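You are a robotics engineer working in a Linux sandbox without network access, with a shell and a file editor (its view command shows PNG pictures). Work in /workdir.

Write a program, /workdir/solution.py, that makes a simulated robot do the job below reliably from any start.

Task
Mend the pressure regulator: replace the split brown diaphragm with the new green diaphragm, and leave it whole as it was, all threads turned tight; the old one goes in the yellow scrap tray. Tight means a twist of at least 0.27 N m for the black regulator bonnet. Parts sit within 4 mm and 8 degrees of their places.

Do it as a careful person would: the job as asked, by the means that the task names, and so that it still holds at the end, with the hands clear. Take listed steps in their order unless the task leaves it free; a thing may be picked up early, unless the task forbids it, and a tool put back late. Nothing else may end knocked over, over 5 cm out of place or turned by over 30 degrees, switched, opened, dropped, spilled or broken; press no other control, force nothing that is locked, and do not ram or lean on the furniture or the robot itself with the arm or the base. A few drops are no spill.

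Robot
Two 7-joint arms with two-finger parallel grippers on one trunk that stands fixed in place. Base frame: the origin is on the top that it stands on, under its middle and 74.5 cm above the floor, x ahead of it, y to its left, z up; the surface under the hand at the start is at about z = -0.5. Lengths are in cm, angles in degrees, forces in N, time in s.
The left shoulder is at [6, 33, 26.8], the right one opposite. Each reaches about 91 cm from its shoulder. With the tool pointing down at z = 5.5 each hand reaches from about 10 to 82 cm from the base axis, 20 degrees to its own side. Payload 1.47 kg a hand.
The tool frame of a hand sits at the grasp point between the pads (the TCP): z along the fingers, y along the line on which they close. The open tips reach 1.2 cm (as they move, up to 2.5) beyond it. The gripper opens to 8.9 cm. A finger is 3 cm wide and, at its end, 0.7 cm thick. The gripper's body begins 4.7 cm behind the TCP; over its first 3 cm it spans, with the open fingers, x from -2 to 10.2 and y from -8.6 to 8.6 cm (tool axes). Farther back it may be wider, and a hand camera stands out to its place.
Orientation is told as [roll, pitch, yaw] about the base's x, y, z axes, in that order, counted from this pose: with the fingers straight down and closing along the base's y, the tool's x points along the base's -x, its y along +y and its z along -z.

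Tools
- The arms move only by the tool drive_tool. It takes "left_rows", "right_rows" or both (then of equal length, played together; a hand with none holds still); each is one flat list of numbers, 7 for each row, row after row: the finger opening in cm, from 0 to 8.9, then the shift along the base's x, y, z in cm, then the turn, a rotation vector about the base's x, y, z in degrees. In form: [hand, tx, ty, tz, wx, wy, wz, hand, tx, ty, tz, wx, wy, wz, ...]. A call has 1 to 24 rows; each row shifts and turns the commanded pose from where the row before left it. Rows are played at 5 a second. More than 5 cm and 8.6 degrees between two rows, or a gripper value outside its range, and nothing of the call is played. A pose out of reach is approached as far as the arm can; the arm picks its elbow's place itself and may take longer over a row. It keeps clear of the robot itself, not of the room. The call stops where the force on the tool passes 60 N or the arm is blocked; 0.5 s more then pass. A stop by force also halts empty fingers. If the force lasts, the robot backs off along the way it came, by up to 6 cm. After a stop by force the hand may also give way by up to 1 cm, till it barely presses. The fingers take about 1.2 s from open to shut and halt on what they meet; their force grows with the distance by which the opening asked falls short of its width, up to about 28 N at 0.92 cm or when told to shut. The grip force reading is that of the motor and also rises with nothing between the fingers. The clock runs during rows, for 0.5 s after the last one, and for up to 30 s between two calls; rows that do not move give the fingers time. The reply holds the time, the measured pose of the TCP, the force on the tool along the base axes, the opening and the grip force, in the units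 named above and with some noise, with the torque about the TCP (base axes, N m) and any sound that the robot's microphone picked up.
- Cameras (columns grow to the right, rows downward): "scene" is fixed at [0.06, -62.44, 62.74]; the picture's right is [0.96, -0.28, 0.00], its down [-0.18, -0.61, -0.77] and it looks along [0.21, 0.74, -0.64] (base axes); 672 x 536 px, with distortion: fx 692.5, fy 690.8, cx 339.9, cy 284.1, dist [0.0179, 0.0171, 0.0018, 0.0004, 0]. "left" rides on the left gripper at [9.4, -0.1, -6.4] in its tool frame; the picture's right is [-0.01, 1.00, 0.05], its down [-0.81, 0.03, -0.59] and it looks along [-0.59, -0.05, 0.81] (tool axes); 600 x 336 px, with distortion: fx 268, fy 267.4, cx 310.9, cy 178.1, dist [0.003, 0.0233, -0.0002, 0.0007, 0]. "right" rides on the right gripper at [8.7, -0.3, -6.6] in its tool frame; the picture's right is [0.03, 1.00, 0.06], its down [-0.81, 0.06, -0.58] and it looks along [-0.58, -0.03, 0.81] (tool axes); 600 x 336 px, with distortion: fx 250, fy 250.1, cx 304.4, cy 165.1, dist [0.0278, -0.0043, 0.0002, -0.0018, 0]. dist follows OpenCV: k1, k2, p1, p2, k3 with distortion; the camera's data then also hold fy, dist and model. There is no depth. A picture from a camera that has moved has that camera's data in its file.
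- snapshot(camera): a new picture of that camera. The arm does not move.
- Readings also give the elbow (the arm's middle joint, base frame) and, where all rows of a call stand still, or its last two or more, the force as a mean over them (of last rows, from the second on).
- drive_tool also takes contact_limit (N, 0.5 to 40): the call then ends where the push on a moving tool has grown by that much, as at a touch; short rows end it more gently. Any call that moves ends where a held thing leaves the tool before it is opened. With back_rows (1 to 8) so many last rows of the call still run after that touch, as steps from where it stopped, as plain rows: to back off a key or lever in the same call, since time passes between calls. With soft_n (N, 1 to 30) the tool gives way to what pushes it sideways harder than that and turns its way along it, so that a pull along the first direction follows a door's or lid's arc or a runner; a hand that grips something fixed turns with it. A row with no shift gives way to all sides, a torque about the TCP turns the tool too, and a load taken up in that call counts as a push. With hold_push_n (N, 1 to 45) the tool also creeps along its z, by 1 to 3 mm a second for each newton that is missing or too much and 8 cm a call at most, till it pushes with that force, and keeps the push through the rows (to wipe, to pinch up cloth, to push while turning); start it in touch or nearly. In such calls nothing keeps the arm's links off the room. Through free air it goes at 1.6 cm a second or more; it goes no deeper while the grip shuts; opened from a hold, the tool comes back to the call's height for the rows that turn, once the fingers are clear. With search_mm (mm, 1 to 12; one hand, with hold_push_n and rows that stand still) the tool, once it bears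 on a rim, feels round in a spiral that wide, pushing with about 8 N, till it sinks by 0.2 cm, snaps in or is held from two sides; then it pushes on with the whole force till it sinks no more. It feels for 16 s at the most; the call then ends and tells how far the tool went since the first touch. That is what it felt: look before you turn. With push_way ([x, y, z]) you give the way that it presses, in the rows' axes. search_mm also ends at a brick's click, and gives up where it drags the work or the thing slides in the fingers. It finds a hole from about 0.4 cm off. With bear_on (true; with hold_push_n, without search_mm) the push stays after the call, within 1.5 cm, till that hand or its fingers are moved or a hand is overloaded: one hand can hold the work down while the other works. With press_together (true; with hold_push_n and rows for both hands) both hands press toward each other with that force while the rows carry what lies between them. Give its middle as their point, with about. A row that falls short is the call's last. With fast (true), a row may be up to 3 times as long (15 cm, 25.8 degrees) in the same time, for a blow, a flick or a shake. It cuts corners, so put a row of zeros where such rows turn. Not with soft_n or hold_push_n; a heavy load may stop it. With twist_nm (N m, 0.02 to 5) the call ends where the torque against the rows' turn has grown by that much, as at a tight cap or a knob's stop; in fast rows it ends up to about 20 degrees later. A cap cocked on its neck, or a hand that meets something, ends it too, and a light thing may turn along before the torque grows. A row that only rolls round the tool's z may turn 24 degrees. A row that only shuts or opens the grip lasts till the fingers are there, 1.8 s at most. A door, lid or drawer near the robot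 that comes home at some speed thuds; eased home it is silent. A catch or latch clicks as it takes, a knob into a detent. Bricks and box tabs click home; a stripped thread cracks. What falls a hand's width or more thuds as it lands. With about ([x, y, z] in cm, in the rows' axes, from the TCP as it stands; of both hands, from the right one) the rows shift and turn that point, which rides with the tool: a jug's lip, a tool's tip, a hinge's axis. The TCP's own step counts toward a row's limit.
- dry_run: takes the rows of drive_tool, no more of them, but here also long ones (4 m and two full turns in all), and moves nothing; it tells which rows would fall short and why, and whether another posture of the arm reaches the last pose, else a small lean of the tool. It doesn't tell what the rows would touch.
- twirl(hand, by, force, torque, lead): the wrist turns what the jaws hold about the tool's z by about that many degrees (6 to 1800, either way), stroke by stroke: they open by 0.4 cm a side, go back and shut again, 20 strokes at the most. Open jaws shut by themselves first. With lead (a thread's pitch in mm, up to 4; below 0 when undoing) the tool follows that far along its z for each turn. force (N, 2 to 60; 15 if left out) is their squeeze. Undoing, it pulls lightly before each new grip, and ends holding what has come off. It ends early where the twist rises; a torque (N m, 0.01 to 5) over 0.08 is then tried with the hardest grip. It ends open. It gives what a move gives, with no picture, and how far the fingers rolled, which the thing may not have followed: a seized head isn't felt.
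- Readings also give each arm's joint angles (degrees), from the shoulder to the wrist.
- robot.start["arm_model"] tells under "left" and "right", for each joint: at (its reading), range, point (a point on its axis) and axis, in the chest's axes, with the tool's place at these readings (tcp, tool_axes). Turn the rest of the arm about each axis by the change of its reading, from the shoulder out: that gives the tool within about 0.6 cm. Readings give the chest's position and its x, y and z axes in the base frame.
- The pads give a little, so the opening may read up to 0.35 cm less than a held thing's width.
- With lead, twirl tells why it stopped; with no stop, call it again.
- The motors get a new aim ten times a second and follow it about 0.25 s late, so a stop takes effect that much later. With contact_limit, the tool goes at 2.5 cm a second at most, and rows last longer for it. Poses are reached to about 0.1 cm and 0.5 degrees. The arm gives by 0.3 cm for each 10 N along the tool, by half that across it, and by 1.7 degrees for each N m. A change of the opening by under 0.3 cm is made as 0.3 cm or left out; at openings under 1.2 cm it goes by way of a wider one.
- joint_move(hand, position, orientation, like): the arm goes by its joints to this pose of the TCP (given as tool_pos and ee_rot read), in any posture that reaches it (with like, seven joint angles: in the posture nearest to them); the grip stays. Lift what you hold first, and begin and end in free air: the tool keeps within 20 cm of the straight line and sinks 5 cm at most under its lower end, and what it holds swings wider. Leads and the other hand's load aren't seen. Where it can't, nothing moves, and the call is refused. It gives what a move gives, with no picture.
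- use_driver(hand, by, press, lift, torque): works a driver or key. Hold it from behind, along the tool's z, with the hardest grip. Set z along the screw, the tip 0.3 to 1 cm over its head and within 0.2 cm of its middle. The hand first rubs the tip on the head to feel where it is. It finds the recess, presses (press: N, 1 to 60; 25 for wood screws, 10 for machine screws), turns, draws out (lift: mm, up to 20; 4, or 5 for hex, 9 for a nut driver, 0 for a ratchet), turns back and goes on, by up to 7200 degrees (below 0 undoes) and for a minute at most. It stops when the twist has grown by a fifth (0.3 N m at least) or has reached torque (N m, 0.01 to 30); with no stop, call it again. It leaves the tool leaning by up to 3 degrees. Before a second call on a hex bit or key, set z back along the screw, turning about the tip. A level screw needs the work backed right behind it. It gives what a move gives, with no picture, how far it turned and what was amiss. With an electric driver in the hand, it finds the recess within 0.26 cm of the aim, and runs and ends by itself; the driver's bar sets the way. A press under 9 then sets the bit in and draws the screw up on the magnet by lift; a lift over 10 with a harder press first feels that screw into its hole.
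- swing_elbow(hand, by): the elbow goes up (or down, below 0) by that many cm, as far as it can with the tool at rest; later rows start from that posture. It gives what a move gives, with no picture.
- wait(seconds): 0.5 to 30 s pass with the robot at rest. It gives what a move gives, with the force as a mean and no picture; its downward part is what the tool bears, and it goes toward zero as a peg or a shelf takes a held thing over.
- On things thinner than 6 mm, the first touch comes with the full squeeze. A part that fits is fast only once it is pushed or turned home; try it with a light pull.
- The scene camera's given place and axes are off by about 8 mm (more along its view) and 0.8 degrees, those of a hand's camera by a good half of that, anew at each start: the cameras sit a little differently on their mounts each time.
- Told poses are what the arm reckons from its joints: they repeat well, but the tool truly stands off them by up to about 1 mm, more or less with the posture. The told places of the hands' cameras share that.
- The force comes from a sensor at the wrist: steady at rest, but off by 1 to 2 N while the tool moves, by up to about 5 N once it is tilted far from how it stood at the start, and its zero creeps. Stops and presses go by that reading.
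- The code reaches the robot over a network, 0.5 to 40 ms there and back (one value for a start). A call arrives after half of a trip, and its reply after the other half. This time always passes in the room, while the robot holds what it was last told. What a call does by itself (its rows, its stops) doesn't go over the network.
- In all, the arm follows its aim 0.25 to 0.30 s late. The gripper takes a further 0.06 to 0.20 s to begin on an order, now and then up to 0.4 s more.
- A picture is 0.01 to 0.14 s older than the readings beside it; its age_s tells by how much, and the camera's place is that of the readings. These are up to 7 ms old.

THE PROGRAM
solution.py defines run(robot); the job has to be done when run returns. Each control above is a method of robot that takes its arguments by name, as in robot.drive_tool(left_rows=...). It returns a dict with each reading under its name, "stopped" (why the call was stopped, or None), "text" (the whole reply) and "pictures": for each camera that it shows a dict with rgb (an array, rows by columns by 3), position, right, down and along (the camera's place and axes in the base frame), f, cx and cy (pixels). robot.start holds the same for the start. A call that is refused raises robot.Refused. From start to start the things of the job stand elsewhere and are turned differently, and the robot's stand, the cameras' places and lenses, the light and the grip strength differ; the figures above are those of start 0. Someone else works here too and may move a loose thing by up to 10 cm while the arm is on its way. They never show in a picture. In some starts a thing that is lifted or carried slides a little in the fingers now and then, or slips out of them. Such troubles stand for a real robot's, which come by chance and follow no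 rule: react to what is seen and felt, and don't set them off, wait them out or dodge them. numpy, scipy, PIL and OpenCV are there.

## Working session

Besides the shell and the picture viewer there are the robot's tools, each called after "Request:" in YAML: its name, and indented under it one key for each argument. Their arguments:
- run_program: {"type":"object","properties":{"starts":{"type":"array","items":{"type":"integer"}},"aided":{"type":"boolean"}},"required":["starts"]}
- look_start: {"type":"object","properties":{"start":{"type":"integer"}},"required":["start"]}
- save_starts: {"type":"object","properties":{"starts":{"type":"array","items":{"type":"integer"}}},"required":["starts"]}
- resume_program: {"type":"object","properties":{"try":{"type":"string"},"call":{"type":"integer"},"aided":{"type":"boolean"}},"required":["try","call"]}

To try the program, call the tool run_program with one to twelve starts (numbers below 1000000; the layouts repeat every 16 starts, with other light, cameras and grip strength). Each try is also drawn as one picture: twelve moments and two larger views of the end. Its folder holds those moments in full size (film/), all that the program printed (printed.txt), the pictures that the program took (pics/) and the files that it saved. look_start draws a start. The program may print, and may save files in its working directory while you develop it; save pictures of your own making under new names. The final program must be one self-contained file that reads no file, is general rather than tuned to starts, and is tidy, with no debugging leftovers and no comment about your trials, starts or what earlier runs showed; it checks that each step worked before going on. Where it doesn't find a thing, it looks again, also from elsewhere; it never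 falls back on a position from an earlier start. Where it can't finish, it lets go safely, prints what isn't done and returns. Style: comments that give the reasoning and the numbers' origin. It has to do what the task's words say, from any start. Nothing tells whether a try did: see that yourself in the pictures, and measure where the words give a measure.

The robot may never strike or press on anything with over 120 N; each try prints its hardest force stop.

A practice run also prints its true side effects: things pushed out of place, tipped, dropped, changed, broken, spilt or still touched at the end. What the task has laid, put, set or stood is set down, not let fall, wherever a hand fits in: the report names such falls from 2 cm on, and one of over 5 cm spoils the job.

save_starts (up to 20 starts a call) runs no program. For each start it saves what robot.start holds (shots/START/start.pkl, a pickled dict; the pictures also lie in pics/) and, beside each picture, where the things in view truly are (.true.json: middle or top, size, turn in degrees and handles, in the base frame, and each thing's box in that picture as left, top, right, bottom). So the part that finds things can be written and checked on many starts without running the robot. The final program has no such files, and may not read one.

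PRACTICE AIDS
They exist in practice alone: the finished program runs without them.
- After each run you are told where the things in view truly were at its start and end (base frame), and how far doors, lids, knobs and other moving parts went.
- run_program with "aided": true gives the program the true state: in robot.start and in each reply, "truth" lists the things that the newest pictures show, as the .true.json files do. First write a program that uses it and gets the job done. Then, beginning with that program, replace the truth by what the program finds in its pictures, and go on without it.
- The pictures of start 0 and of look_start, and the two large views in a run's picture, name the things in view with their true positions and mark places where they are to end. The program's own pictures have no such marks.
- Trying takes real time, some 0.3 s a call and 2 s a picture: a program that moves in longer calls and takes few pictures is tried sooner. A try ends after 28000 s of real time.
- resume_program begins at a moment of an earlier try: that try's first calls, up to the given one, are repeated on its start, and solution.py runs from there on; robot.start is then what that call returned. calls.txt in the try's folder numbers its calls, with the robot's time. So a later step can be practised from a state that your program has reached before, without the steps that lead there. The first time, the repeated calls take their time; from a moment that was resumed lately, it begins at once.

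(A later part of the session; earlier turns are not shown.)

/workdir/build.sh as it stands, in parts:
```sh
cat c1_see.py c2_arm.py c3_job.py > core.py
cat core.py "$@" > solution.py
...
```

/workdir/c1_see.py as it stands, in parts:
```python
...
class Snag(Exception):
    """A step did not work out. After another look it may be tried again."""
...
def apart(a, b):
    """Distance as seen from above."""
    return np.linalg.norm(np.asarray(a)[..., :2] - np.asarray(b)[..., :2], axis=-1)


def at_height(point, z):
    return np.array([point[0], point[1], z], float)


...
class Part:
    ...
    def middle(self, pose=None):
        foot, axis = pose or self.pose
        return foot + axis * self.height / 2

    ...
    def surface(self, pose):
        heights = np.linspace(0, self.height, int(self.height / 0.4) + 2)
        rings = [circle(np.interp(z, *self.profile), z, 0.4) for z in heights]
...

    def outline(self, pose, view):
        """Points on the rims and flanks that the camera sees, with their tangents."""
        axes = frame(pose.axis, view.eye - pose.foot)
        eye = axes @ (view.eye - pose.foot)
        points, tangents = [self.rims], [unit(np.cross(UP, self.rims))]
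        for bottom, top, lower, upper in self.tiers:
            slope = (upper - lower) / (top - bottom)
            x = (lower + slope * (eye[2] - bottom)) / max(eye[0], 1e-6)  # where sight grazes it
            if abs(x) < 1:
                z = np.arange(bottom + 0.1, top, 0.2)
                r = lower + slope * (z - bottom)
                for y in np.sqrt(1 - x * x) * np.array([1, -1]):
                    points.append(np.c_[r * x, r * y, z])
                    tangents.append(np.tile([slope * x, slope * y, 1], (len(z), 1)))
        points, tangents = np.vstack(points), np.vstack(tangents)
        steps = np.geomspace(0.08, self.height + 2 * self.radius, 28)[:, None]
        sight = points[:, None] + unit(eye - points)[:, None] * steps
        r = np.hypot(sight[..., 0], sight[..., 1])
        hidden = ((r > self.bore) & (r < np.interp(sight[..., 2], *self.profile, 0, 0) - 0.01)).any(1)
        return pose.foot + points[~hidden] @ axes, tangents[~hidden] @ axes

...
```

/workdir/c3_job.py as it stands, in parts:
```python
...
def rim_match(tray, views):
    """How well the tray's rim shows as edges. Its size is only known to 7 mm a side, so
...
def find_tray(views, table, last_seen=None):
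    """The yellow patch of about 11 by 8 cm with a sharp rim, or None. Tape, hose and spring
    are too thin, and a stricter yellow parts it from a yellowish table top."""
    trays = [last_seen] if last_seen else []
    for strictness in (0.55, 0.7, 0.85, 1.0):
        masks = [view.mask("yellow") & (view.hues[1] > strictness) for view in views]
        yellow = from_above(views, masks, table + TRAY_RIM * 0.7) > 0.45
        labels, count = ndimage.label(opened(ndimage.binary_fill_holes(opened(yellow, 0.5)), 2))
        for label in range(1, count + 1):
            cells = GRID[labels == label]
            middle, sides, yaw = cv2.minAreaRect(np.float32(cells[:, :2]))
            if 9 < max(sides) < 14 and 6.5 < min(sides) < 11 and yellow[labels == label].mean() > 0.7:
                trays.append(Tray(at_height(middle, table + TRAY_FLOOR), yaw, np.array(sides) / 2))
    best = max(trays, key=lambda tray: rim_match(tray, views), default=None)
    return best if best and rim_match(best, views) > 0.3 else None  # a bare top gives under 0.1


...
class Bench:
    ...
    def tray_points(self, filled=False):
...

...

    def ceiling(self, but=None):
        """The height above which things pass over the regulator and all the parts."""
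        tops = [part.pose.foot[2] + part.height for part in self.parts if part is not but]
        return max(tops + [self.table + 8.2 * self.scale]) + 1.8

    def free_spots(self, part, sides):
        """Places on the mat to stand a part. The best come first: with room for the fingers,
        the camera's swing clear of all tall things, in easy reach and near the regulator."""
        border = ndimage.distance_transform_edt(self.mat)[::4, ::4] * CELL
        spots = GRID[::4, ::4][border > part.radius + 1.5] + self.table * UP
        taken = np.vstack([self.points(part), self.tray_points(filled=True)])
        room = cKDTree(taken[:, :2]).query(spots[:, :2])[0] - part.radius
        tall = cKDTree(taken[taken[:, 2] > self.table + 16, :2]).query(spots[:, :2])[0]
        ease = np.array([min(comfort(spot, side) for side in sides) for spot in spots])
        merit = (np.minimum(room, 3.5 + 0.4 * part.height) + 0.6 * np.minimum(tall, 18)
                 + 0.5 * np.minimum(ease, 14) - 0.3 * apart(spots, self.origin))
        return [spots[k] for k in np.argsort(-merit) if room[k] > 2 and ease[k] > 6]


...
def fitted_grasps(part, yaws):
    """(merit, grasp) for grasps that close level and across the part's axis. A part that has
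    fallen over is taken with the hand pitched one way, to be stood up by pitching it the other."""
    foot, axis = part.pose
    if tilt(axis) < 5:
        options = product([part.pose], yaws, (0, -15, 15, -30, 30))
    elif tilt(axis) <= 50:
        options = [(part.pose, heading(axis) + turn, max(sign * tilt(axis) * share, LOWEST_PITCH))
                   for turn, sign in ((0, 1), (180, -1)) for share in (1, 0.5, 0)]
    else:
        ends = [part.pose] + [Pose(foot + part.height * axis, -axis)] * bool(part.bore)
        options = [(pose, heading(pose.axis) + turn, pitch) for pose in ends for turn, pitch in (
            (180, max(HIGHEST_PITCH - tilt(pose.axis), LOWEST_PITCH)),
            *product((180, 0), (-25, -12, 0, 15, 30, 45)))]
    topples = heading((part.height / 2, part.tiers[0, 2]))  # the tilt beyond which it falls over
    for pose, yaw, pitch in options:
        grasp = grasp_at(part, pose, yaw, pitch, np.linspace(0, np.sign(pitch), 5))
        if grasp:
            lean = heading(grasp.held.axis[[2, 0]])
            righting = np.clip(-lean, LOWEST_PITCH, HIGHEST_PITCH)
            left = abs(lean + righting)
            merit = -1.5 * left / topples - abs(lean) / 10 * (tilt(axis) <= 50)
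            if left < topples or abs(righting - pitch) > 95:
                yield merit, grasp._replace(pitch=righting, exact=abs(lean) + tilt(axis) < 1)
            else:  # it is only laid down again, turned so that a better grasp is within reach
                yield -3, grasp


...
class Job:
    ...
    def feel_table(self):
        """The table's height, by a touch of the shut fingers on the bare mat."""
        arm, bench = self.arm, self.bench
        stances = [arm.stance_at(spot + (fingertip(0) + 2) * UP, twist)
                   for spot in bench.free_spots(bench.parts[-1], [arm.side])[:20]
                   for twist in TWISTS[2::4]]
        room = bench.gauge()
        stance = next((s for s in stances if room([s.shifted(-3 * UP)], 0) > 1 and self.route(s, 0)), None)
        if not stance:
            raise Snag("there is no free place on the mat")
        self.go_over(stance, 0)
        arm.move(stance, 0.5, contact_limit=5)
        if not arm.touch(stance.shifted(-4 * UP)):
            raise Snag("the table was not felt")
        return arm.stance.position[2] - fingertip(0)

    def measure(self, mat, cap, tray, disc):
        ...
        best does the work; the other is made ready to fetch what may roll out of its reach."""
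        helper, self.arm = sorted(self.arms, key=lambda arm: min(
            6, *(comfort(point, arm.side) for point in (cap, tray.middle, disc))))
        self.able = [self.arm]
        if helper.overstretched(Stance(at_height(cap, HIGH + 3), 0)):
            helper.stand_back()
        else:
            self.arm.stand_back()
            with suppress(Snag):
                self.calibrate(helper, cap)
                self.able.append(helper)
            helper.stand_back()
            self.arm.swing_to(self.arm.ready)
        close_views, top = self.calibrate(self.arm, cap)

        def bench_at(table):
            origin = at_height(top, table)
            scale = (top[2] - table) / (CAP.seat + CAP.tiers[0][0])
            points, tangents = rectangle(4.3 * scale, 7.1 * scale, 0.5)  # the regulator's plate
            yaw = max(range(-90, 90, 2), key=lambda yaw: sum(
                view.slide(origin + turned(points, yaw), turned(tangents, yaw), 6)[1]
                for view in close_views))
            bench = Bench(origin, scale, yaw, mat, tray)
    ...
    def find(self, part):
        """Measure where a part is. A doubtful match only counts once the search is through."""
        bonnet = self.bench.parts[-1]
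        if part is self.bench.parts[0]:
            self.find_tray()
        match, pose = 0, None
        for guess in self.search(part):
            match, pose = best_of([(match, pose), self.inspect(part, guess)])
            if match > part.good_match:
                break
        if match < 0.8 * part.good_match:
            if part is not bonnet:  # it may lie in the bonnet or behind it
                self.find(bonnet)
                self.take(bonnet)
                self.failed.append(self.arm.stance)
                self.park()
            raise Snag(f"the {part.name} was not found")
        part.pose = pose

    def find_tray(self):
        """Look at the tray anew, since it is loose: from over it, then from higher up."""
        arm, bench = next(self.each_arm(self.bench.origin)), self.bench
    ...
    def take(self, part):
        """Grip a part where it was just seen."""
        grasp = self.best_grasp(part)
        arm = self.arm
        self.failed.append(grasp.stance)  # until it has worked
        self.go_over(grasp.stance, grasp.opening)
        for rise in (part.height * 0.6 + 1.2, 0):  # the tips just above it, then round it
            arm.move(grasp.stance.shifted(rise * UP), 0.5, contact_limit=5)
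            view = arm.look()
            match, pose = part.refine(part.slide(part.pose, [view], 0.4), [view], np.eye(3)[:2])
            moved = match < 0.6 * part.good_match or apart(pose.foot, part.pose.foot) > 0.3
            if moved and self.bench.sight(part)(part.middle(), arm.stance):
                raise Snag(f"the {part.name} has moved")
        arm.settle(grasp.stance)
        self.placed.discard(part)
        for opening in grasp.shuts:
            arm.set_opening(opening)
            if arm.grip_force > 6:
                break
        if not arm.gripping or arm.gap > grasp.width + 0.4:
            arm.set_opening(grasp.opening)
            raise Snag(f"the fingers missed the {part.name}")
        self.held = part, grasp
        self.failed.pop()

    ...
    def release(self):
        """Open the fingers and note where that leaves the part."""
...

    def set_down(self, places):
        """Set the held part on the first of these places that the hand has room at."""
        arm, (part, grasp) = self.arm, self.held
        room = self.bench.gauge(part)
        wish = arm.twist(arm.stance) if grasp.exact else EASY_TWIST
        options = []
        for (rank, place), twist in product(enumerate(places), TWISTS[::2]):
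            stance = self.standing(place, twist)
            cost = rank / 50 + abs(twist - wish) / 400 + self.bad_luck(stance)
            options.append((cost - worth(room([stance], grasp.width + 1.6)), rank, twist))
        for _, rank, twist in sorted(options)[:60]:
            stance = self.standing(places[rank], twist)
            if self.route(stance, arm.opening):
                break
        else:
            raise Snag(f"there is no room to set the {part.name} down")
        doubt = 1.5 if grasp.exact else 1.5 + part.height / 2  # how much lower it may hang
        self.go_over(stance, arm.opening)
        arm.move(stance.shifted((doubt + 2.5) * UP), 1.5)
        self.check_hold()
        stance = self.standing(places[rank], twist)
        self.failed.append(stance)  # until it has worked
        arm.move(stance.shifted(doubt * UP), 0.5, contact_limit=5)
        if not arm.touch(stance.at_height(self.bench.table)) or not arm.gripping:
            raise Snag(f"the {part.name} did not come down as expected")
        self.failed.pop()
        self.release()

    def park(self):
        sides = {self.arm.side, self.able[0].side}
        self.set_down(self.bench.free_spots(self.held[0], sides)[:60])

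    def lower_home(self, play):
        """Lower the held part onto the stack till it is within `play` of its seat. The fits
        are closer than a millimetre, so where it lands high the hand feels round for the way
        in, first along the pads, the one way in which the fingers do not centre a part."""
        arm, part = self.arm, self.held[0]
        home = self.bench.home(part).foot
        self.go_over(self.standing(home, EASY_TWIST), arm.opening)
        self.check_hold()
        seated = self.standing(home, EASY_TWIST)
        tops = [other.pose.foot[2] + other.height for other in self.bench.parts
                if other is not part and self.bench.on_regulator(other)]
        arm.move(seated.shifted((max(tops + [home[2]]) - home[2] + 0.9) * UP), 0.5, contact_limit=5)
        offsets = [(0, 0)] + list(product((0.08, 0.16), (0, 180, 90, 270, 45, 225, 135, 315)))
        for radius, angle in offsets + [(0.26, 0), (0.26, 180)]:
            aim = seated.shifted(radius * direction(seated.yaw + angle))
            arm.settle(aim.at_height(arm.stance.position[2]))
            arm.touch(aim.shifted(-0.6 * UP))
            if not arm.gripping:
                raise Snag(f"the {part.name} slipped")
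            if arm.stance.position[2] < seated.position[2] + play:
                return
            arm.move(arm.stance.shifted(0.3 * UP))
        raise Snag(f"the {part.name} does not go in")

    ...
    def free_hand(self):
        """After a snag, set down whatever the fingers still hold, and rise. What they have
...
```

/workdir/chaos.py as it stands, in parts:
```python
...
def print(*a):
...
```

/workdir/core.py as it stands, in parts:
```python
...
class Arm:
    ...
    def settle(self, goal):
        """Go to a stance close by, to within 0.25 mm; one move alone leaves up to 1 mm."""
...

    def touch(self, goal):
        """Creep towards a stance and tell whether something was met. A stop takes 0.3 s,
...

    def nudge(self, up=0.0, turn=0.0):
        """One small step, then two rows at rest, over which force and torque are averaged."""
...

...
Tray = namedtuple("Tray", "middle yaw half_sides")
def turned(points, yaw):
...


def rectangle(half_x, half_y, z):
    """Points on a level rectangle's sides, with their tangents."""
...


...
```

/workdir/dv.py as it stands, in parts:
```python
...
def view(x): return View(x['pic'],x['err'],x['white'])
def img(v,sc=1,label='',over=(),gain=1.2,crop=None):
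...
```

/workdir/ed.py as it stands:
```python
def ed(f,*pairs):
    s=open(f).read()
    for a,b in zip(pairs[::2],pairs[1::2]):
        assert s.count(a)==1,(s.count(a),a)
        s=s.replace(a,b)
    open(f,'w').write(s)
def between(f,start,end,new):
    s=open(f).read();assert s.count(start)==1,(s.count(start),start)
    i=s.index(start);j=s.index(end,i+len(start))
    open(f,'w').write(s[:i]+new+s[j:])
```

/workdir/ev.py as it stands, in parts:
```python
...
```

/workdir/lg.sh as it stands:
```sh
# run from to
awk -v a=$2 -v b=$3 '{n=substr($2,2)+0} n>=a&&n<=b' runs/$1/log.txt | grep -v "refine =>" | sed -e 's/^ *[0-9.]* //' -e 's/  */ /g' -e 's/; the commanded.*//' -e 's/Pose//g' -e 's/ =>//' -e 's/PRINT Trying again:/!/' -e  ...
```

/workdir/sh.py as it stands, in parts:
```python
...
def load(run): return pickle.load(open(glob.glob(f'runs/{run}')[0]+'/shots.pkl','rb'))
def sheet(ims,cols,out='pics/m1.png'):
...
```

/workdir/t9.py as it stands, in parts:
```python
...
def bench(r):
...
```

Request:
run_program:
  starts: [48,49,50,51,52,53,54,55,56,57,59,61]
  aided: true

```text
start 48: the program ran to its end; ended at 813 s after 725 calls; force stops 0; side effects: none; picture: runs/027_start48/film.png
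truly, at the start (base frame, cm): new green diaphragm middle [14.7, 1.9, 0.3], turned -161.0 degrees; black regulator bonnet middle [29.2, 6.2, 7.9], turned -89.0 degrees; red adjusting cap middle [29.2, 6.2, 11.5], turned -89.0 degrees; yellow scrap tray top [27.6, -7.2, -0.1], turned -18.0 degrees; regulator leaflet middle [52.1, 1.2, 12.8], turned -86.0 degrees; yellow scrap tray middle [27.6, -7.2, 0.7], turned -18.0 degrees; red hose plug middle [31.0, 47.6, 0.2], turned -54.0 degrees; red air hose middle [20.4, 44.6, -0.1]
truly, at the end (base frame, cm): new green diaphragm middle [29.3, 6.2, 5.6], turned -133.0 degrees; black regulator bonnet middle [29.2, 6.2, 7.9], turned 145.0 degrees; red adjusting cap middle [29.2, 6.2, 11.5], turned 145.0 degrees; split brown diaphragm middle [27.6, -6.8, 0.7], turned -157.0 degrees; yellow scrap tray top [27.6, -7.2, -0.1], turned -18.0 degrees
The regulator is mended and the old diaphragm is in the tray.

start 49: the program ran to its end; ended at 768 s after 704 calls; force stops 0; side effects: none; picture: runs/027_start49/film.png
truly, at the start (base frame, cm): new green diaphragm middle [26.2, -14.2, -0.1], turned 40.0 degrees; black regulator bonnet middle [20.8, 14.4, 7.9], turned -86.0 degrees; red adjusting cap middle [20.8, 14.4, 11.6], turned -86.0 degrees; yellow scrap tray top [17.3, -2.1, -0.5], turned -81.0 degrees; regulator leaflet middle [44.1, 16.4, 12.8], turned -86.0 degrees
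truly, at the end (base frame, cm): new green diaphragm middle [15.7, -4.8, 0.8], turned 112.0 degrees; black regulator bonnet middle [32.3, 1.2, 3.0], turned -106.0 degrees; red adjusting cap middle [32.3, 1.2, 6.7], turned -106.0 degrees; yellow scrap tray top [16.2, -1.7, -0.5], turned -84.0 degrees
Stopped: stopped in row 4 (right hand): the force on the tool changed by as much as was asked; the commanded pose now lies on the row's line, as far a

start 50: the program ran to its end; ended at 928 s after 828 calls; force stops 0; side effects: none; picture: runs/027_start50/film.png
truly, at the start (base frame, cm): new green diaphragm middle [49.8, -16.7, 0.4], turned 175.0 degrees; black regulator bonnet middle [26.3, 11.0, 8.8], turned -83.0 degrees; red adjusting cap middle [26.3, 11.0, 12.8], turned -83.0 degrees; yellow scrap tray top [12.3, 2.9, 0.0], turned 82.0 degrees; regulator leaflet middle [50.9, 9.4, 13.0], turned -83.0 degrees; red hose plug middle [26.0, 49.7, 0.3], turned -83.0 degrees
truly, at the end (base frame, cm): new green diaphragm middle [52.5, -14.3, 1.0], turned 76.0 degrees; yellow range spring middle [22.0, -3.0, 1.4], turned -86.0 degrees; brass spring seat middle [28.0, -3.0, 1.4], turned -95.0 degrees; thrust bearing middle [28.0, -3.0, 1.5], turned -95.0 degrees; black regulator bonnet middle [27.4, -16.0, 1.9], turned 123.0 degrees; red adjusting cap middle [24.2, -18.4, 1.3], turned 123.0 degrees; split brown diaphragm middle [11.6, 1.9, 0.8], turned -38.0 degrees; yellow scrap tray top [12.3, 2.9, 0.0], turned 82.0 degrees
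Stopped: the new diaphragm has moved. Not in place or not tight: new diaphragm, slip ring, spring, spring seat, bonnet.

start 51: the program ran to its end; ended at 2605 s after 2324 calls; force stops 0; side effects: wr ring on the floor; picture: runs/027_start51/film.png
truly, at the start (base frame, cm): new green diaphragm middle [13.7, -2.1, -0.1], turned -147.0 degrees; black regulator bonnet middle [33.3, -11.3, 7.7], turned -91.0 degrees; red adjusting cap middle [33.3, -11.3, 11.3], turned -91.0 degrees; yellow scrap tray top [15.2, -16.7, -0.4], turned 147.0 degrees; regulator leaflet middle [54.3, -19.9, 12.0], turned -95.0 degrees
truly, at the end (base frame, cm): new green diaphragm middle [33.3, -11.3, 5.3], turned 121.0 degrees; white slip ring middle [-99.8, -5.8, -73.0], turned 1.0 degrees; yellow range spring middle [34.1, -25.0, 0.9], turned -114.0 degrees; brass spring seat middle [22.2, -7.0, 0.9], turned -71.0 degrees; thrust bearing middle [22.2, -7.0, 1.0], turned -71.0 degrees; black regulator bonnet middle [34.6, -1.2, 1.5], turned -17.0 degrees; red adjusting cap middle [34.1, -4.8, 1.1], turned -16.0 degrees; split brown diaphragm middle [15.4, -16.6, 0.3], turned -27.0 degrees; yellow scrap tray top [15.2, -16.6, -0.4], turned 147.0 degrees; regulator leaflet middle [54.6, -20.0, 12.0], turned -96.0 degrees
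Stopped: stopped in row 4 (right hand): the force on the tool changed by as much as was asked; the commanded pose now lies on the row's line, as far a

start 52: the program ran to its end; ended at 1218 s after 1135 calls; force stops 0; side effects: none; picture: runs/027_start52/film.png
truly, at the start (base frame, cm): new green diaphragm middle [22.0, -26.3, 0.6], turned 161.0 degrees; black regulator bonnet middle [37.5, -22.9, 8.3], turned -89.0 degrees; red adjusting cap middle [37.5, -22.9, 11.9], turned -89.0 degrees; yellow scrap tray top [44.3, -41.8, 0.3], turned -75.0 degrees; yellow scrap tray middle [44.3, -41.8, 0.9], turned -75.0 degrees; regulator leaflet middle [63.2, -31.4, 12.5], turned -88.0 degrees
truly, at the end (base frame, cm): black regulator bonnet middle [37.5, -22.9, 8.3], turned -83.0 degrees; red adjusting cap middle [37.5, -22.9, 11.9], turned -83.0 degrees; split brown diaphragm middle [44.4, -41.8, 1.0], turned -120.0 degrees; yellow scrap tray top [44.3, -41.8, 0.3], turned -75.0 degrees; yellow scrap tray middle [44.3, -41.8, 0.9], turned -75.0 degrees; regulator leaflet middle [63.2, -31.4, 12.5], turned -88.0 degrees
The regulator is mended and the old diaphragm is in the tray.

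start 53: the program ran to its end; ended at 3064 s after 2715 calls; force stops 0; side effects: none; picture: runs/027_start53/film.png
truly, at the start (base frame, cm): new green diaphragm middle [23.0, -13.9, 0.8], turned 166.0 degrees; black regulator bonnet middle [26.0, 17.9, 8.9], turned -86.0 degrees; red adjusting cap middle [26.0, 17.9, 12.7], turned -86.0 degrees; yellow scrap tray top [23.8, -3.7, 0.4], turned -68.0 degrees; regulator leaflet middle [49.6, 23.9, 12.9], turned -88.0 degrees; yellow scrap tray middle [23.8, -3.7, 1.0], turned -68.0 degrees; red hose plug middle [24.5, 60.1, 0.7], turned -100.0 degrees; red hose plug middle [26.5, 65.8, 0.7], turned -111.0 degrees
truly, at the end (base frame, cm): new green diaphragm middle [26.0, 18.0, 6.4], turned 59.0 degrees; white slip ring middle [26.0, 17.9, 6.4], turned -111.0 degrees; yellow range spring middle [26.0, 18.0, 7.7], turned 158.0 degrees; brass spring seat middle [31.9, 4.9, 1.0], turned -78.0 degrees; thrust bearing middle [31.9, 4.9, 1.0], turned -78.0 degrees; black regulator bonnet middle [39.1, -11.3, 2.3], turned 166.0 degrees; red adjusting cap middle [38.3, -14.9, 1.7], turned 166.0 degrees; split brown diaphragm middle [22.4, -5.4, 1.2], turned -95.0 degrees; yellow scrap tray top [22.2, -5.2, 0.4], turned -85.0 degrees
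Stopped: the work makes no headway. Not in place or not tight: spring seat, bonnet.

start 54: the program ran to its end; ended at 792 s after 1118 calls; force stops 0; side effects: none; picture: runs/027_start54/film.png
truly, at the start (base frame, cm): new green diaphragm middle [52.7, -46.4, 0.0], turned -131.0 degrees; black regulator bonnet middle [37.0, -14.5, 7.7], turned -92.0 degrees; red adjusting cap middle [37.0, -14.5, 11.4], turned -92.0 degrees; yellow scrap tray top [37.0, -33.1, -0.4], turned -5.0 degrees; regulator leaflet middle [61.5, -9.5, 13.3], turned -92.0 degrees; yellow scrap tray middle [37.0, -33.1, 0.4], turned -5.0 degrees; red hose plug middle [41.9, 22.7, -0.1], turned -115.0 degrees
truly, at the end (base frame, cm): new green diaphragm middle [37.1, -14.5, 5.4], turned -93.0 degrees; white slip ring middle [37.1, -14.5, 5.4], turned -92.0 degrees; yellow range spring middle [37.1, -14.5, 6.6], turned -92.0 degrees; brass spring seat middle [37.1, -14.5, 9.5], turned -92.0 degrees; thrust bearing middle [37.1, -14.5, 9.6], turned -92.0 degrees; black regulator bonnet middle [28.1, -21.8, 1.4], turned 175.0 degrees; red adjusting cap middle [27.6, -25.3, 0.8], turned 175.0 degrees; split brown diaphragm middle [36.6, -32.7, 0.4], turned -122.0 degrees; yellow scrap tray top [37.0, -33.1, -0.4], turned -5.0 degrees; yellow scrap tray middle [37.0, -33.1, 0.4], turned -5.0 degrees
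Stopped: there is no room to set the bonnet down. Not in place or not tight: bonnet.

start 55: the program ran to its end; ended at 1387 s after 1213 calls; force stops 0; side effects: none; picture: runs/027_start55/film.png
truly, at the start (base frame, cm): new green diaphragm middle [9.0, -5.5, 0.7], turned -33.0 degrees; black regulator bonnet middle [27.8, 15.9, 8.6], turned -89.0 degrees; red adjusting cap middle [27.8, 15.9, 12.3], turned -89.0 degrees; yellow scrap tray top [30.0, -1.0, 0.3], turned 94.0 degrees; regulator leaflet middle [51.5, 14.1, 13.8], turned -90.0 degrees; yellow scrap tray middle [30.0, -1.0, 1.0], turned 94.0 degrees; red hose plug middle [27.6, 57.9, 0.6], turned -89.0 degrees
truly, at the end (base frame, cm): new green diaphragm middle [27.8, 15.8, 6.2], turned 88.0 degrees; black regulator bonnet middle [27.8, 15.9, 8.6], turned 14.0 degrees; red adjusting cap middle [27.8, 15.9, 12.3], turned 14.0 degrees; split brown diaphragm middle [30.3, -1.3, 1.1], turned -78.0 degrees; yellow scrap tray top [30.1, -1.1, 0.3], turned 95.0 degrees
The regulator is mended and the old diaphragm is in the tray.

start 56: the program ran to its end; ended at 1055 s after 896 calls; force stops 0; side effects: none; picture: runs/027_start56/film.png
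truly, at the start (base frame, cm): new green diaphragm middle [1.0, 14.0, 0.7], turned 177.0 degrees; black regulator bonnet middle [26.5, 6.5, 9.0], turned -95.0 degrees; red adjusting cap middle [26.5, 6.5, 12.9], turned -95.0 degrees; yellow scrap tray top [26.3, -10.6, 0.3], turned 24.0 degrees; regulator leaflet middle [51.1, 2.4, 13.0], turned -97.0 degrees; yellow scrap tray middle [26.3, -10.6, 0.9], turned 24.0 degrees
truly, at the end (base frame, cm): black regulator bonnet middle [26.5, 6.5, 9.0], turned -140.0 degrees; red adjusting cap middle [26.5, 6.5, 12.9], turned -140.0 degrees; split brown diaphragm middle [26.6, -10.9, 1.1], turned -127.0 degrees; yellow scrap tray top [26.3, -10.6, 0.3], turned 24.0 degrees
The regulator is mended and the old diaphragm is in the tray.

start 57: the program ran to its end; ended at 761 s after 674 calls; force stops 0; side effects: none; picture: runs/027_start57/film.png
truly, at the start (base frame, cm): new green diaphragm middle [19.0, -10.1, 0.3], turned -16.0 degrees; black regulator bonnet middle [26.6, 15.5, 8.0], turned -88.0 degrees; red adjusting cap middle [26.6, 15.5, 11.6], turned -88.0 degrees; yellow scrap tray top [27.6, -4.8, 0.0], turned -78.0 degrees; yellow hose plug middle [25.1, 70.0, 0.3], turned -88.0 degrees; red hose plug middle [25.4, 63.5, 0.3], turned -88.0 degrees; yellow hose plug middle [24.9, 76.0, 0.3], turned -88.0 degrees; yellow scrap tray middle [27.6, -4.8, 0.7], turned -78.0 degrees; red hose plug middle [25.6, 57.5, 0.3], turned -88.0 degrees; yellow air hose middle [15.3, 72.6, 0.0]; red air hose middle [15.8, 60.1, 0.0]; regulator leaflet middle [49.7, 18.8, 13.8], turned -86.0 degrees; hose chart middle [50.3, 86.4, 13.8], turned -88.0 degrees
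truly, at the end (base frame, cm): new green diaphragm middle [26.6, 15.5, 5.7], turned -9.0 degrees; black regulator bonnet middle [26.6, 15.5, 8.0], turned -58.0 degrees; red adjusting cap middle [26.6, 15.5, 11.6], turned -58.0 degrees; split brown diaphragm middle [27.7, -4.8, 0.7], turned -104.0 degrees; yellow scrap tray top [27.6, -4.8, 0.0], turned -78.0 degrees
The regulator is mended and the old diaphragm is in the tray.

start 59: the program ran to its end; ended at 2766 s after 2513 calls; force stops 0; side effects: none; picture: runs/027_start59/film.png
truly, at the start (base frame, cm): new green diaphragm middle [39.1, -25.8, 0.4], turned 118.0 degrees; black regulator bonnet middle [29.6, -29.7, 8.3], turned -94.0 degrees; red adjusting cap middle [29.6, -29.7, 12.1], turned -94.0 degrees; yellow scrap tray top [26.4, -47.8, -0.1], turned -172.0 degrees; regulator leaflet middle [53.7, -25.4, 12.9], turned -92.0 degrees; yellow scrap tray middle [26.4, -47.8, 0.6], turned -172.0 degrees; red hose plug middle [28.5, 8.4, 0.3], turned -97.0 degrees; red hose plug middle [27.3, 20.5, 0.3], turned -69.0 degrees; yellow hose plug middle [34.0, 24.6, 0.3], turned -94.0 degrees
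truly, at the end (base frame, cm): new green diaphragm middle [29.7, -29.7, 5.9], turned 112.0 degrees; white slip ring middle [29.7, -29.7, 5.9], turned -97.0 degrees; yellow range spring middle [29.8, -29.7, 7.2], turned -95.0 degrees; brass spring seat middle [26.3, -18.8, 0.6], turned 59.0 degrees; thrust bearing middle [26.4, -18.8, 0.6], turned 67.0 degrees; black regulator bonnet middle [32.0, -12.9, 3.5], turned -68.0 degrees; red adjusting cap middle [32.0, -12.9, 7.2], turned -68.0 degrees; split brown diaphragm middle [26.6, -48.1, 0.7], turned -129.0 degrees; yellow scrap tray top [26.5, -47.9, -0.1], turned -172.0 degrees; regulator leaflet middle [53.7, -25.4, 12.9], turned -92.0 degrees; yellow scrap tray middle [26.5, -47.9, 0.6], turned -172.0 degrees
Stopped: the work makes no headway. Not in place or not tight: spring seat, bonnet.

start 61: the program ran to its end; ended at 1450 s after 1200 calls; force stops 0; side effects: none; picture: runs/027_start61/film.png
truly, at the start (base frame, cm): new green diaphragm middle [5.9, -16.6, 0.7], turned -144.0 degrees; black regulator bonnet middle [22.2, 15.5, 9.1], turned -85.0 degrees; red adjusting cap middle [22.2, 15.5, 13.1], turned -85.0 degrees; yellow scrap tray top [28.2, 3.1, 0.2], turned 179.0 degrees; regulator leaflet middle [39.3, 30.0, 12.7], turned -88.0 degrees; yellow scrap tray middle [28.2, 3.1, 0.8], turned 179.0 degrees
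truly, at the end (base frame, cm): new green diaphragm middle [22.2, 15.5, 6.5], turned -150.0 degrees; black regulator bonnet middle [22.2, 15.5, 9.1], turned 57.0 degrees; red adjusting cap middle [22.2, 15.5, 13.1], turned 57.0 degrees; split brown diaphragm middle [28.0, 3.3, 1.0], turned -158.0 degrees; yellow scrap tray top [28.3, 3.1, 0.2], turned 179.0 degrees
The regulator is mended and the old diaphragm is in the tray.
```

```bash
cd /workdir; python ev.py '027_start[45][90134]' 9 | sed -e 's/Pose//g' -e 's/  */ /g' -e 's/#[0-9]* ! drop [a-z ]* |//g'; echo; sh lg.sh 027_start53 2500 2600 210 | head -9; echo; sh lg.sh 027_start59 2300 2400 210 | head -9; echo; sh lg.sh 027_start54 640 700 210 | grep -v swing | tail -8
```

```text
== 027_start49
#172 INJECT <bonnet> ([25.92 1.02 13.29] t0 h-0) |  #354 INJECT <slip ring> ([19.19 -1.23 9.48] t0 h5) |  #494 INJECT <new diaphragm> ([23.65 -0.8 9.53] t0 h-3) |  #589 ! CONTACT | #700 PRINT Stopped: CONTACT
== 027_start50
#183 INJECT <bonnet> ([25.92 -7.05 14.33] t0 h-7) |  #368 INJECT <slip ring> ([30.2 4.95 13.29] t0 h-3) |  #578 INJECT <new diaphragm> ([ 49.8 -16.72 12.4 ] t0 h-54) |  #642 ! the new diaphragm has moved | #821 PRINT Stopped: the new diaphragm has moved. Not in place or no
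== 027_start51
#296 INJECT <old diaphragm> ([ 33.39 -11.28 9.39] t0 h-172) |  #386 INJECT <new diaphragm> ([13.66 -2.06 9.28] t0 h0) |  #463 INJECT <slip ring> ([ 33.15 -11.33 9.29] t0 h158) |  #759 INJECT <bonnet> ([32.02 4.99 9.32] t0 h176) |  #974 ! the arm fell short
== 027_start53
#163 INJECT <bonnet> ([31.93 2.99 14.38] t0 h-6) |  #321 INJECT <spring> ([31.94 -0.93 13.37] t0 h171) |  #369 INJECT <slip ring> ([18.9 12.98 13.29] t0 h-166) |  #512 INJECT <new diaphragm> ([ 23.01 -13.95 13.4 ] t0 h-87) |  #541 ! the new diaphragm has moved
== 027_start54
#142 INJECT <bonnet> ([ 25.82 -11.92 13.05] t0 h0) |  #362 INJECT <new diaphragm> ([ 52.62 -46.54 12.16] t0 h104) |  #689 ! there is no room to set the bonnet down | #1049 PRINT Stopped: there is no room to set the bonnet down. Not in
== 027_start59
#168 INJECT <spring seat> ([ 24.01 -15.01 10.61] t0 h-15) |  #319 INJECT <old diaphragm> ([ 26.51 -47.75 6.36] t0 h84) |  #406 INJECT <new diaphragm> ([ 29.65 -29.76 7.49] t0 h-52) |  #2258 ! the held thing left the tool | #2509 PRINT Stopped: the work makes no headway. Not in place or not 

#2509 locate <spring> (0.73 ([26.04 17.97 6.01] t0 h0)) (V360 V361) true [26. 18. 7.7] 6.00 0
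#2519 locate <spring seat> (0.50 ([29.96 5.01 1.48] t103 h-3)) (V362 V363) true [31.8 4.9 1. ] -1.00 104
#2520 put_on <spring seat>
#2521 best_grasp (St([30.7 4.97 2.85] y-3 p-12) 2.38 3.98 (1.96) ([-1.01 0. -1.18] t115 h-0) -12 False)
#2534 take <spring seat> gap 2.36 N 17.90 w 2.38 F [1.7 1.2 1.1] [ 56. 16. 3. 136. -28. 25. -93.]
#2534 park
#2542 check_hold <spring seat> N 18.40 ([-1.01 0. -1.18] t115 h-0) ([29.99 4.96 7.25] t103 h-2) true [31.7 4.9 6.8] 4.70 104
#2545 touch True St([30.72 5.02 2.86] y-2 p-12) goal [30.74 4.97 0.03] F [1.6 1.3 1. ] gap 2.36 J [ 57. 16. 2. 136. -27. 25. -95.]
#2558 locate <spring> (0.75 ([26.03 17.97 5.98] t0 h0)) (V367 V368) true [26. 18. 7.7] 6.00 0

#2302 check_hold <spring seat> N 18.00 ([-1.1 -0. -1.78] t88 h-0) ([ 25.98 -17.11 6.74] t103 h-81) true [ 26.3 -18.8 6.3] 4.50 103
#2304 touch True St([ 26.23 -18.43 2.54] y-81 p15) goal [ 26.23 -18.51 -0.46] F [-0.3 -1.2 1.3] gap 2.27 J [ 56. -17. -28. 177. 24. 15. -93.]
#2317 locate <spring> (0.64 ([ 29.73 -29.73 5.45] t0 h0)) (V344 V345) true [ 29.8 -29.7 7.2] 5.50 0
#2327 locate <spring seat> (0.40 ([ 26.02 -16.9 1.04] t103 h-81)) (V346 V347) true [ 26.3 -18.6 0.6] -1.20 104
#2328 put_on <spring seat>
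#2329 best_grasp (St([ 26.26 -18.41 2.48] y-81 p15) 2.35 3.95 (1.93) ([-1.1 0. -1.78] t88 h-0) 15 False)
#2343 take <spring seat> gap 2.27 N 18.20 w 2.35 F [-0.3 -0.8 1.3] [ 57. -17. -30. 177. 22. 14. -93.]
#2343 park
#2350 check_hold <spring seat> N 18.00 ([-1.1 0. -1.78] t88 h-0) ([ 26.08 -17.05 6.72] t103 h-82) true [ 26.4 -18.8 6.3] 4.60 104

#684 dry l short: row 1, 2, 3, 4, 5, 11, 12, 13 (row 1: the arm would meet the robot's body; short by 14.6 cm and 0.0 degrees; another posture of the arm reaches the las
#685 dry l short: row 1, 2, 3, 4, 5, 6, 7, 8, 9, 10 (row 1: the arm would meet the robot's body; short by 14.6 cm and 0.0 degrees; another posture of the arm reaches the
#686 dry l short: row 1, 2, 3, 4, 5 (row 1: the arm would meet the robot's body; short by 14.6 cm and 0.0 degrees; another posture of the arm reaches the last pose)
#687 dry l short: row 1, 2, 3, 4, 5, 6, 7, 8, 9, 10 (row 1: the arm would meet the robot's body; short by 14.6 cm and 0.0 degrees; another posture of the arm reaches the
#689 dry l short: row 1, 2, 3, 4, 5 (row 1: the arm would meet the robot's body; short by 14.6 cm and 0.0 degrees; another posture of the arm reaches the last pose)
#689 ! there is no room to set the bonnet down
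#689 park
#690 dry l short: row 1, 2, 3, 4, 5 (row 1: the arm would meet the robot's body; short by 14.6 cm and 0.0 degrees; another posture of the arm reaches the last pose)
```

```bash
cd /workdir && sh lg.sh 027_start54 600 632 200 | grep -E "best_g|take " | tail -2; sh lg.sh 027_start54 1105 1120 150 | grep -v dry | tail -4; echo; grep -E "#6[0-4][0-9] " runs/027_start50/log.txt | tail -5 | sed 's/  */ /g' | cut -c1-200; echo; grep -E "#5[2-4][0-9] " runs/027_start53/log.txt | grep -B3 "has moved" | sed 's/  */ /g' | cut -c1-200; echo; sh lg.sh 027_start49 560 700 170 | grep -E "locate|best_g" | head -10; echo; sh lg.sh 027_start51 940 980 170 | tail -5;  sh lg.sh 027_start51 2290 2324 170 | tail -5
```

```text
#613 best_grasp (St([ 27.69 -23.94 2.44] y83 p-33) 3.57 5.17 (2.80) ([ 4.75 -0. -3.54] t66 h180) 66.00 False)
#629 take <bonnet> gap 3.53 N 27.30 w 3.57 F [ 0.1 0.3 -0.2] [ 57. -29. -66. 180. 29. 14. 62.]
#1110 touch True St([ 27.71 -24.01 2.43] y83 p-33) goal [ 27.7 -24. -0.78] F [0.2 0.4 0. ] gap 3.46 J [ 57. -29. -66. 180. 29. 14. 62.]

 689.7 #631 locate => <new diaphragm> (0.60 Pose([ 52.62 -14.35 0.94] t137 h-129)) (V77 V78) true [ 52.5 -14.3 1. ] -0.60 137
 691.7 #632 put_on <new diaphragm>
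 691.7 #633 best_grasp => (St([ 52.81 -16.39 2.27] y-264 p-30) 3.57 5.17 [2.97 2.47 1.97 1.47 0.97 0.47] Pose([ 1.11 -0.04 -2.17] t113 h148) -30 False)
 707.5 #642 refine => <new diaphragm> (0.52 Pose([ 52.56 -13.78 0.94] t137 h-129)) (V79) true [ 52.5 -14.3 1. ] -0.60 137
 707.5 #642 PRINT Trying again: the new diaphragm has moved

 585.3 #533 put_on <new diaphragm>
 585.3 #534 best_grasp => (St([ 24.71 -15.75 2.82] y360 p-35) 3.91 5.51 (3.35) Pose([ 0.13 -0. -1.8 ] t102 h-180) 66.00 False)
 597.0 #541 refine => <new diaphragm> (0.60 Pose([ 26.25 -15.76 1.42] t137 h180)) (V76) true [ 25.8 -15.8 1.3] -0.30 137
 597.0 #541 PRINT Trying again: the new diaphragm has moved

#580 locate <new diaphragm> (0.54 ([15.05 -5.54 1.01] t137 h117)) (V82 V83) true [15.1 -5.5 0.9] -0.60 137
#582 best_grasp (St([14.87 -5.21 2.29] y297 p-12) 3.85 4.55 (3.29) ([ 0.11 0. -1.33] t125 h180) 66.00 False)
#600 locate <new diaphragm> (0.54 ([15.72 -4.92 0.98] t137 h156)) (V85 V86) true [15.7 -4.9 0.8] -0.80 137
#602 best_grasp (St([16.53 -4.44 2.29] y27 p0) 3.39 4.99 [2.79 2.29 1.79 1.29 0.79 0.29] ([-0.94 -0.07 -1.31] t137 h129) 0 False)
#618 locate <new diaphragm> (0.57 ([15.59 -5.12 0.97] t137 h143)) (V88 V89) true [15.5 -5.1 0.8] -0.70 137
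#620 best_grasp (St([15.52 -5.06 2.28] y-78 p0) 3.54 5.14 [2.94 2.44 1.94 1.44 0.94 0.44] ([ 0.07 0.06 -1.31] t137 h-139) 0 False)
#636 locate <new diaphragm> (0.58 ([15.57 -5.1 0.98] t137 h142)) (V91 V92) true [15.5 -5.1 0.8] -0.70 137
#638 best_grasp (St([16.08 -4.2 2.29] y42 p0) 2.51 4.11 [1.91 1.41 0.91 0.41] ([-0.98 -0.34 -1.31] t137 h100) 0 False)
#656 locate <new diaphragm> (0.56 ([15.71 -5. 0.92] t137 h148)) (V94 V95) true [15.6 -4.9 0.8] -0.80 137
#658 best_grasp (St([15.63 -4.95 2.22] y12 p0) 3.50 4.20 [2.9 2.4 1.9 1.4 0.9 0.4] ([ 0.06 -0.06 -1.31] t137 h137) 0 False)

#950 fit_any_way_up <slip ring> (0.41 ([51.93 38.69 1.06] t67 h6)) (V141 V140)
#950 fit_any_way_up <slip ring> (0.38 ([ 56.37 -35.89 -8.14] t75 h8)) (V139 V142)
#957 swing_to right St([-11.3 -57.56 60.03] y145 p0) [-118. -7. -6. 56. -1. 131. -89.]
#958 swing_to left St([34.03 32.94 39.98] y35 p0) [ 0. -36. 0. 120. -0. 96. -145.]
#974 ! the arm fell short
#2306 put_on <slip ring>
#2307 best_grasp (St([ 44.63 -10.57 2.05] y-181 p30) 3.73 5.33 [3.13 2.63 2.13 1.63 1.13 0.63 0.13] ([-0.32 -0.03 -1.54] t105 h176) 30 False)
#2318 PRINT Stopped: stopped in row 4 (right hand): CONTACT
#2318 withdraw
#2324 END cpu 206.23 pics 325 dry 616
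```

```bash
cd /workdir && sed -n '583,592p' runs/027_start49/calls.txt | cut -c1-160; python - <<'EOF'
from dv import *
S=load('027_start49');B=pickle.load(open('runs/027_start49/bench.pkl','rb'));t=Tray(*B['tray']);print(t)
P=t.middle+turned(rectangle(*t.half_sides,1.8)[0],t.yaw)
sheet([img(view(S[n]),2,str(n),[P],crop=(np.array([16.5,-3,0.]),90)) for n in (82,83,84)],3)
EOF
```

```text
583 630.5 s dry_run
584 631.2 s drive_tool
585 633.9 s drive_tool
586 634.9 s drive_tool
587 638.8 s drive_tool
588 638.8 s snapshot
589 640.0 s drive_tool
590 641.7 s drive_tool
591 641.8 s dry_run
592 641.8 s dry_run
Tray(middle=array([17.37162209, -2.22973061, -0.46586399]), yaw=9.462322235107422, half_sides=array([4.4387722 , 5.54846573]))
3 (1080, 360)
```

View /workdir/pics/m1.png

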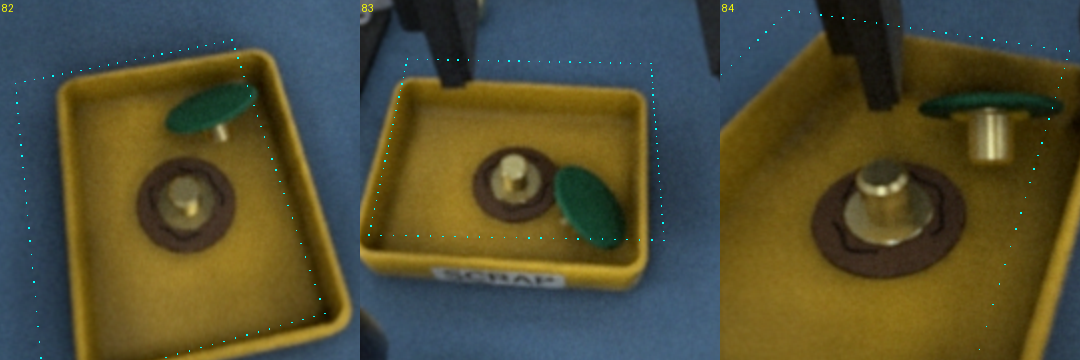

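```bash
cd /workdir && cat > p4.py <<'EOF'
from ed import *
J='c3_job.py'
ed(J,'''    trays = [last_seen] if last_seen else []
''','''    trays = []
''',
'''    best = max(trays, key=lambda tray: rim_match(tray, views), default=None)
    return best if best and rim_match(best, views) > 0.3 else None  # a bare top gives under 0.1
''','''    trays.sort(key=lambda tray: -rim_match(tray, views))
    return next((tray for tray in trays + [last_seen]
                 if tray and rim_match(tray, views) > 0.3), None)  # a bare top gives under 0.1
''',
'''        if part is self.bench.parts[0]:
            self.find_tray()
        match, pose = 0, None
''','''        match, pose = 0, None
''',
'''            raise Snag(f"the {part.name} was not found")
        part.pose = pose
''','''            raise Snag(f"the {part.name} was not found")
        part.pose = pose
        if part is self.bench.parts[0] or self.bench.near_tray(part):
            self.find_tray()
''',
'''    def ceiling(self, but=None):''','''    def near_tray(self, part):
        return apart(self.tray_points(filled=True), part.middle()).min() < part.radius + 1.8

    def ceiling(self, but=None):''',
'''        tops = [part.pose.foot[2] + part.height for part in self.parts if part is not but]
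''','''        tops = [part.top() for part in self.parts if part is not but]
''',
'''        tops = [other.pose.foot[2] + other.height for other in self.bench.parts
''','''        tops = [other.top() for other in self.bench.parts
''',
'''    def free_spots(self, part, sides):
        """Places on the mat to stand a part. The best come first: with room for the fingers,
''','''    def free_spots(self, part, sides, wanted):
        """Places on the mat to stand a part. The best come first: with the wanted room round it,
''',
'np.minimum(room, 3.5 + 0.4 * part.height)','np.minimum(room, wanted)',
'bench.free_spots(bench.parts[-1], [arm.side])','bench.free_spots(bench.parts[-1], [arm.side], 7)',
'''        sides = {self.arm.side, self.able[0].side}
        self.set_down(self.bench.free_spots(self.held[0], sides)[:60])
''','''        """Set the held part on the mat. Upright fingers need little room, a pitched hand much."""
        (part, grasp), sides = self.held, {self.arm.side, self.able[0].side}
        wanted = 3.5 + 0.4 * part.height if grasp.exact else 11
        self.set_down(self.bench.free_spots(part, sides, wanted)[:60])
''',
'*product((180, 0), (-25, -12, 0, 15, 30, 45)))]','*product((180, 0), (-25, -12, 0, 15, 30, 45, 55, 63)))]',
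'''            raise Snag(f"there is no room to set the {part.name} down")
''','''            self.failed.append(arm.stance)
            arm.touch(arm.stance.at_height(self.bench.table))
            self.release()
            raise Snag(f"there was no way to carry the {part.name}")
''',
'''            raise Snag(f"the {part.name} did not come down as expected")
        self.failed.pop()
        self.release()
''','''            raise Snag(f"the {part.name} did not come down as expected")
        self.release()
        if grasp.exact:  # otherwise it may topple, and is then tried elsewhere
            self.failed.pop()
''',
'''        with suppress(Snag):
            self.free_hand()
        if self.held:  # with no way to the mat, it is set down right here
            self.arm.touch(self.arm.stance.at_height(self.bench.table))
            self.release()
            self.free_hand()
''','''        with suppress(Snag):
            self.free_hand()
        if self.held:
            self.let_go_here()
''',
'''            self.failed.append(arm.stance)
            arm.touch(arm.stance.at_height(self.bench.table))
            self.release()
''','''            self.failed.append(arm.stance)
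            self.let_go_here()
''',
'''    def set_down(self, places):''','''    def let_go_here(self):
        """Lower the held part onto whatever is under it."""
        self.arm.touch(self.arm.stance.at_height(self.bench.table))
        self.release()

    def set_down(self, places):''',
'''        for rise in (part.height * 0.6 + 1.2, 0):  # the tips just above it, then round it
''','''        doubt = 0 if grasp.exact else 0.4  # a part that does not stand is measured less well
        for rise in (part.height * 0.6 + 1.2, doubt):  # the tips just above it, then round it
''',
'apart(pose.foot, part.pose.foot) > 0.3','apart(pose.foot, part.pose.foot) > 0.3 + doubt',
'''        arm.settle(grasp.stance)
        self.placed.discard(part)
''','''        if grasp.exact:
            arm.settle(grasp.stance)
        elif arm.touch(grasp.stance):  # the tips have met the ground
            arm.nudge(up=0.2)
        self.placed.discard(part)
''')
ed('c1_see.py','''    def outline(self, pose, view):''','''    def top(self):
        return self.surface(self.pose)[:, 2].max()

    def outline(self, pose, view):''')
EOF
python p4.py && sh build.sh debug.py chaos.py && OMP_NUM_THREADS=1 python t18.py | tail -9
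```

```text
025_start29 new diaphragm [28.8 13.1  0.9] 25 -85Traceback (most recent call last):
  File "/workdir/t18.py", line 23, in <module>
    for s,n in ((29,'new diaphragm'),(30,'old diaphragm'),(32,'bonnet'),(33,'old diaphragm'),(34,'bonnet'),(37,'old diaphragm'),(39,'spring'),(47,'bonnet')): case(f'025_start{s}',n)
                                                                                                                                                              ~~~~^^^^^^^^^^^^^^^^^^^
  File "/workdir/t18.py", line 21, in case
    sp=b.free_spots(part,[j.arm.side])
TypeError: Bench.free_spots() missing 1 required positional argument: 'wanted'
```

```bash
cd /workdir && sed -i 's/\[j.arm.side\])/[j.arm.side],11)/' t18.py && OMP_NUM_THREADS=1 python t18.py | tail -3
```

```text
025_start47 bonnet [-6.1 -8.2  2.2] 99 0
   left rough [ 0.7 -9.2  2.2] yaw -41 p 30 w 6.2 op 6.9 down 30 room -0.23 t 1.0 True
   right rough [ 0.5 -9.4  2.2] yaw -43 p 30 w 6.8 op 8.4 down 30 room -0.22 t 0.9 True
```

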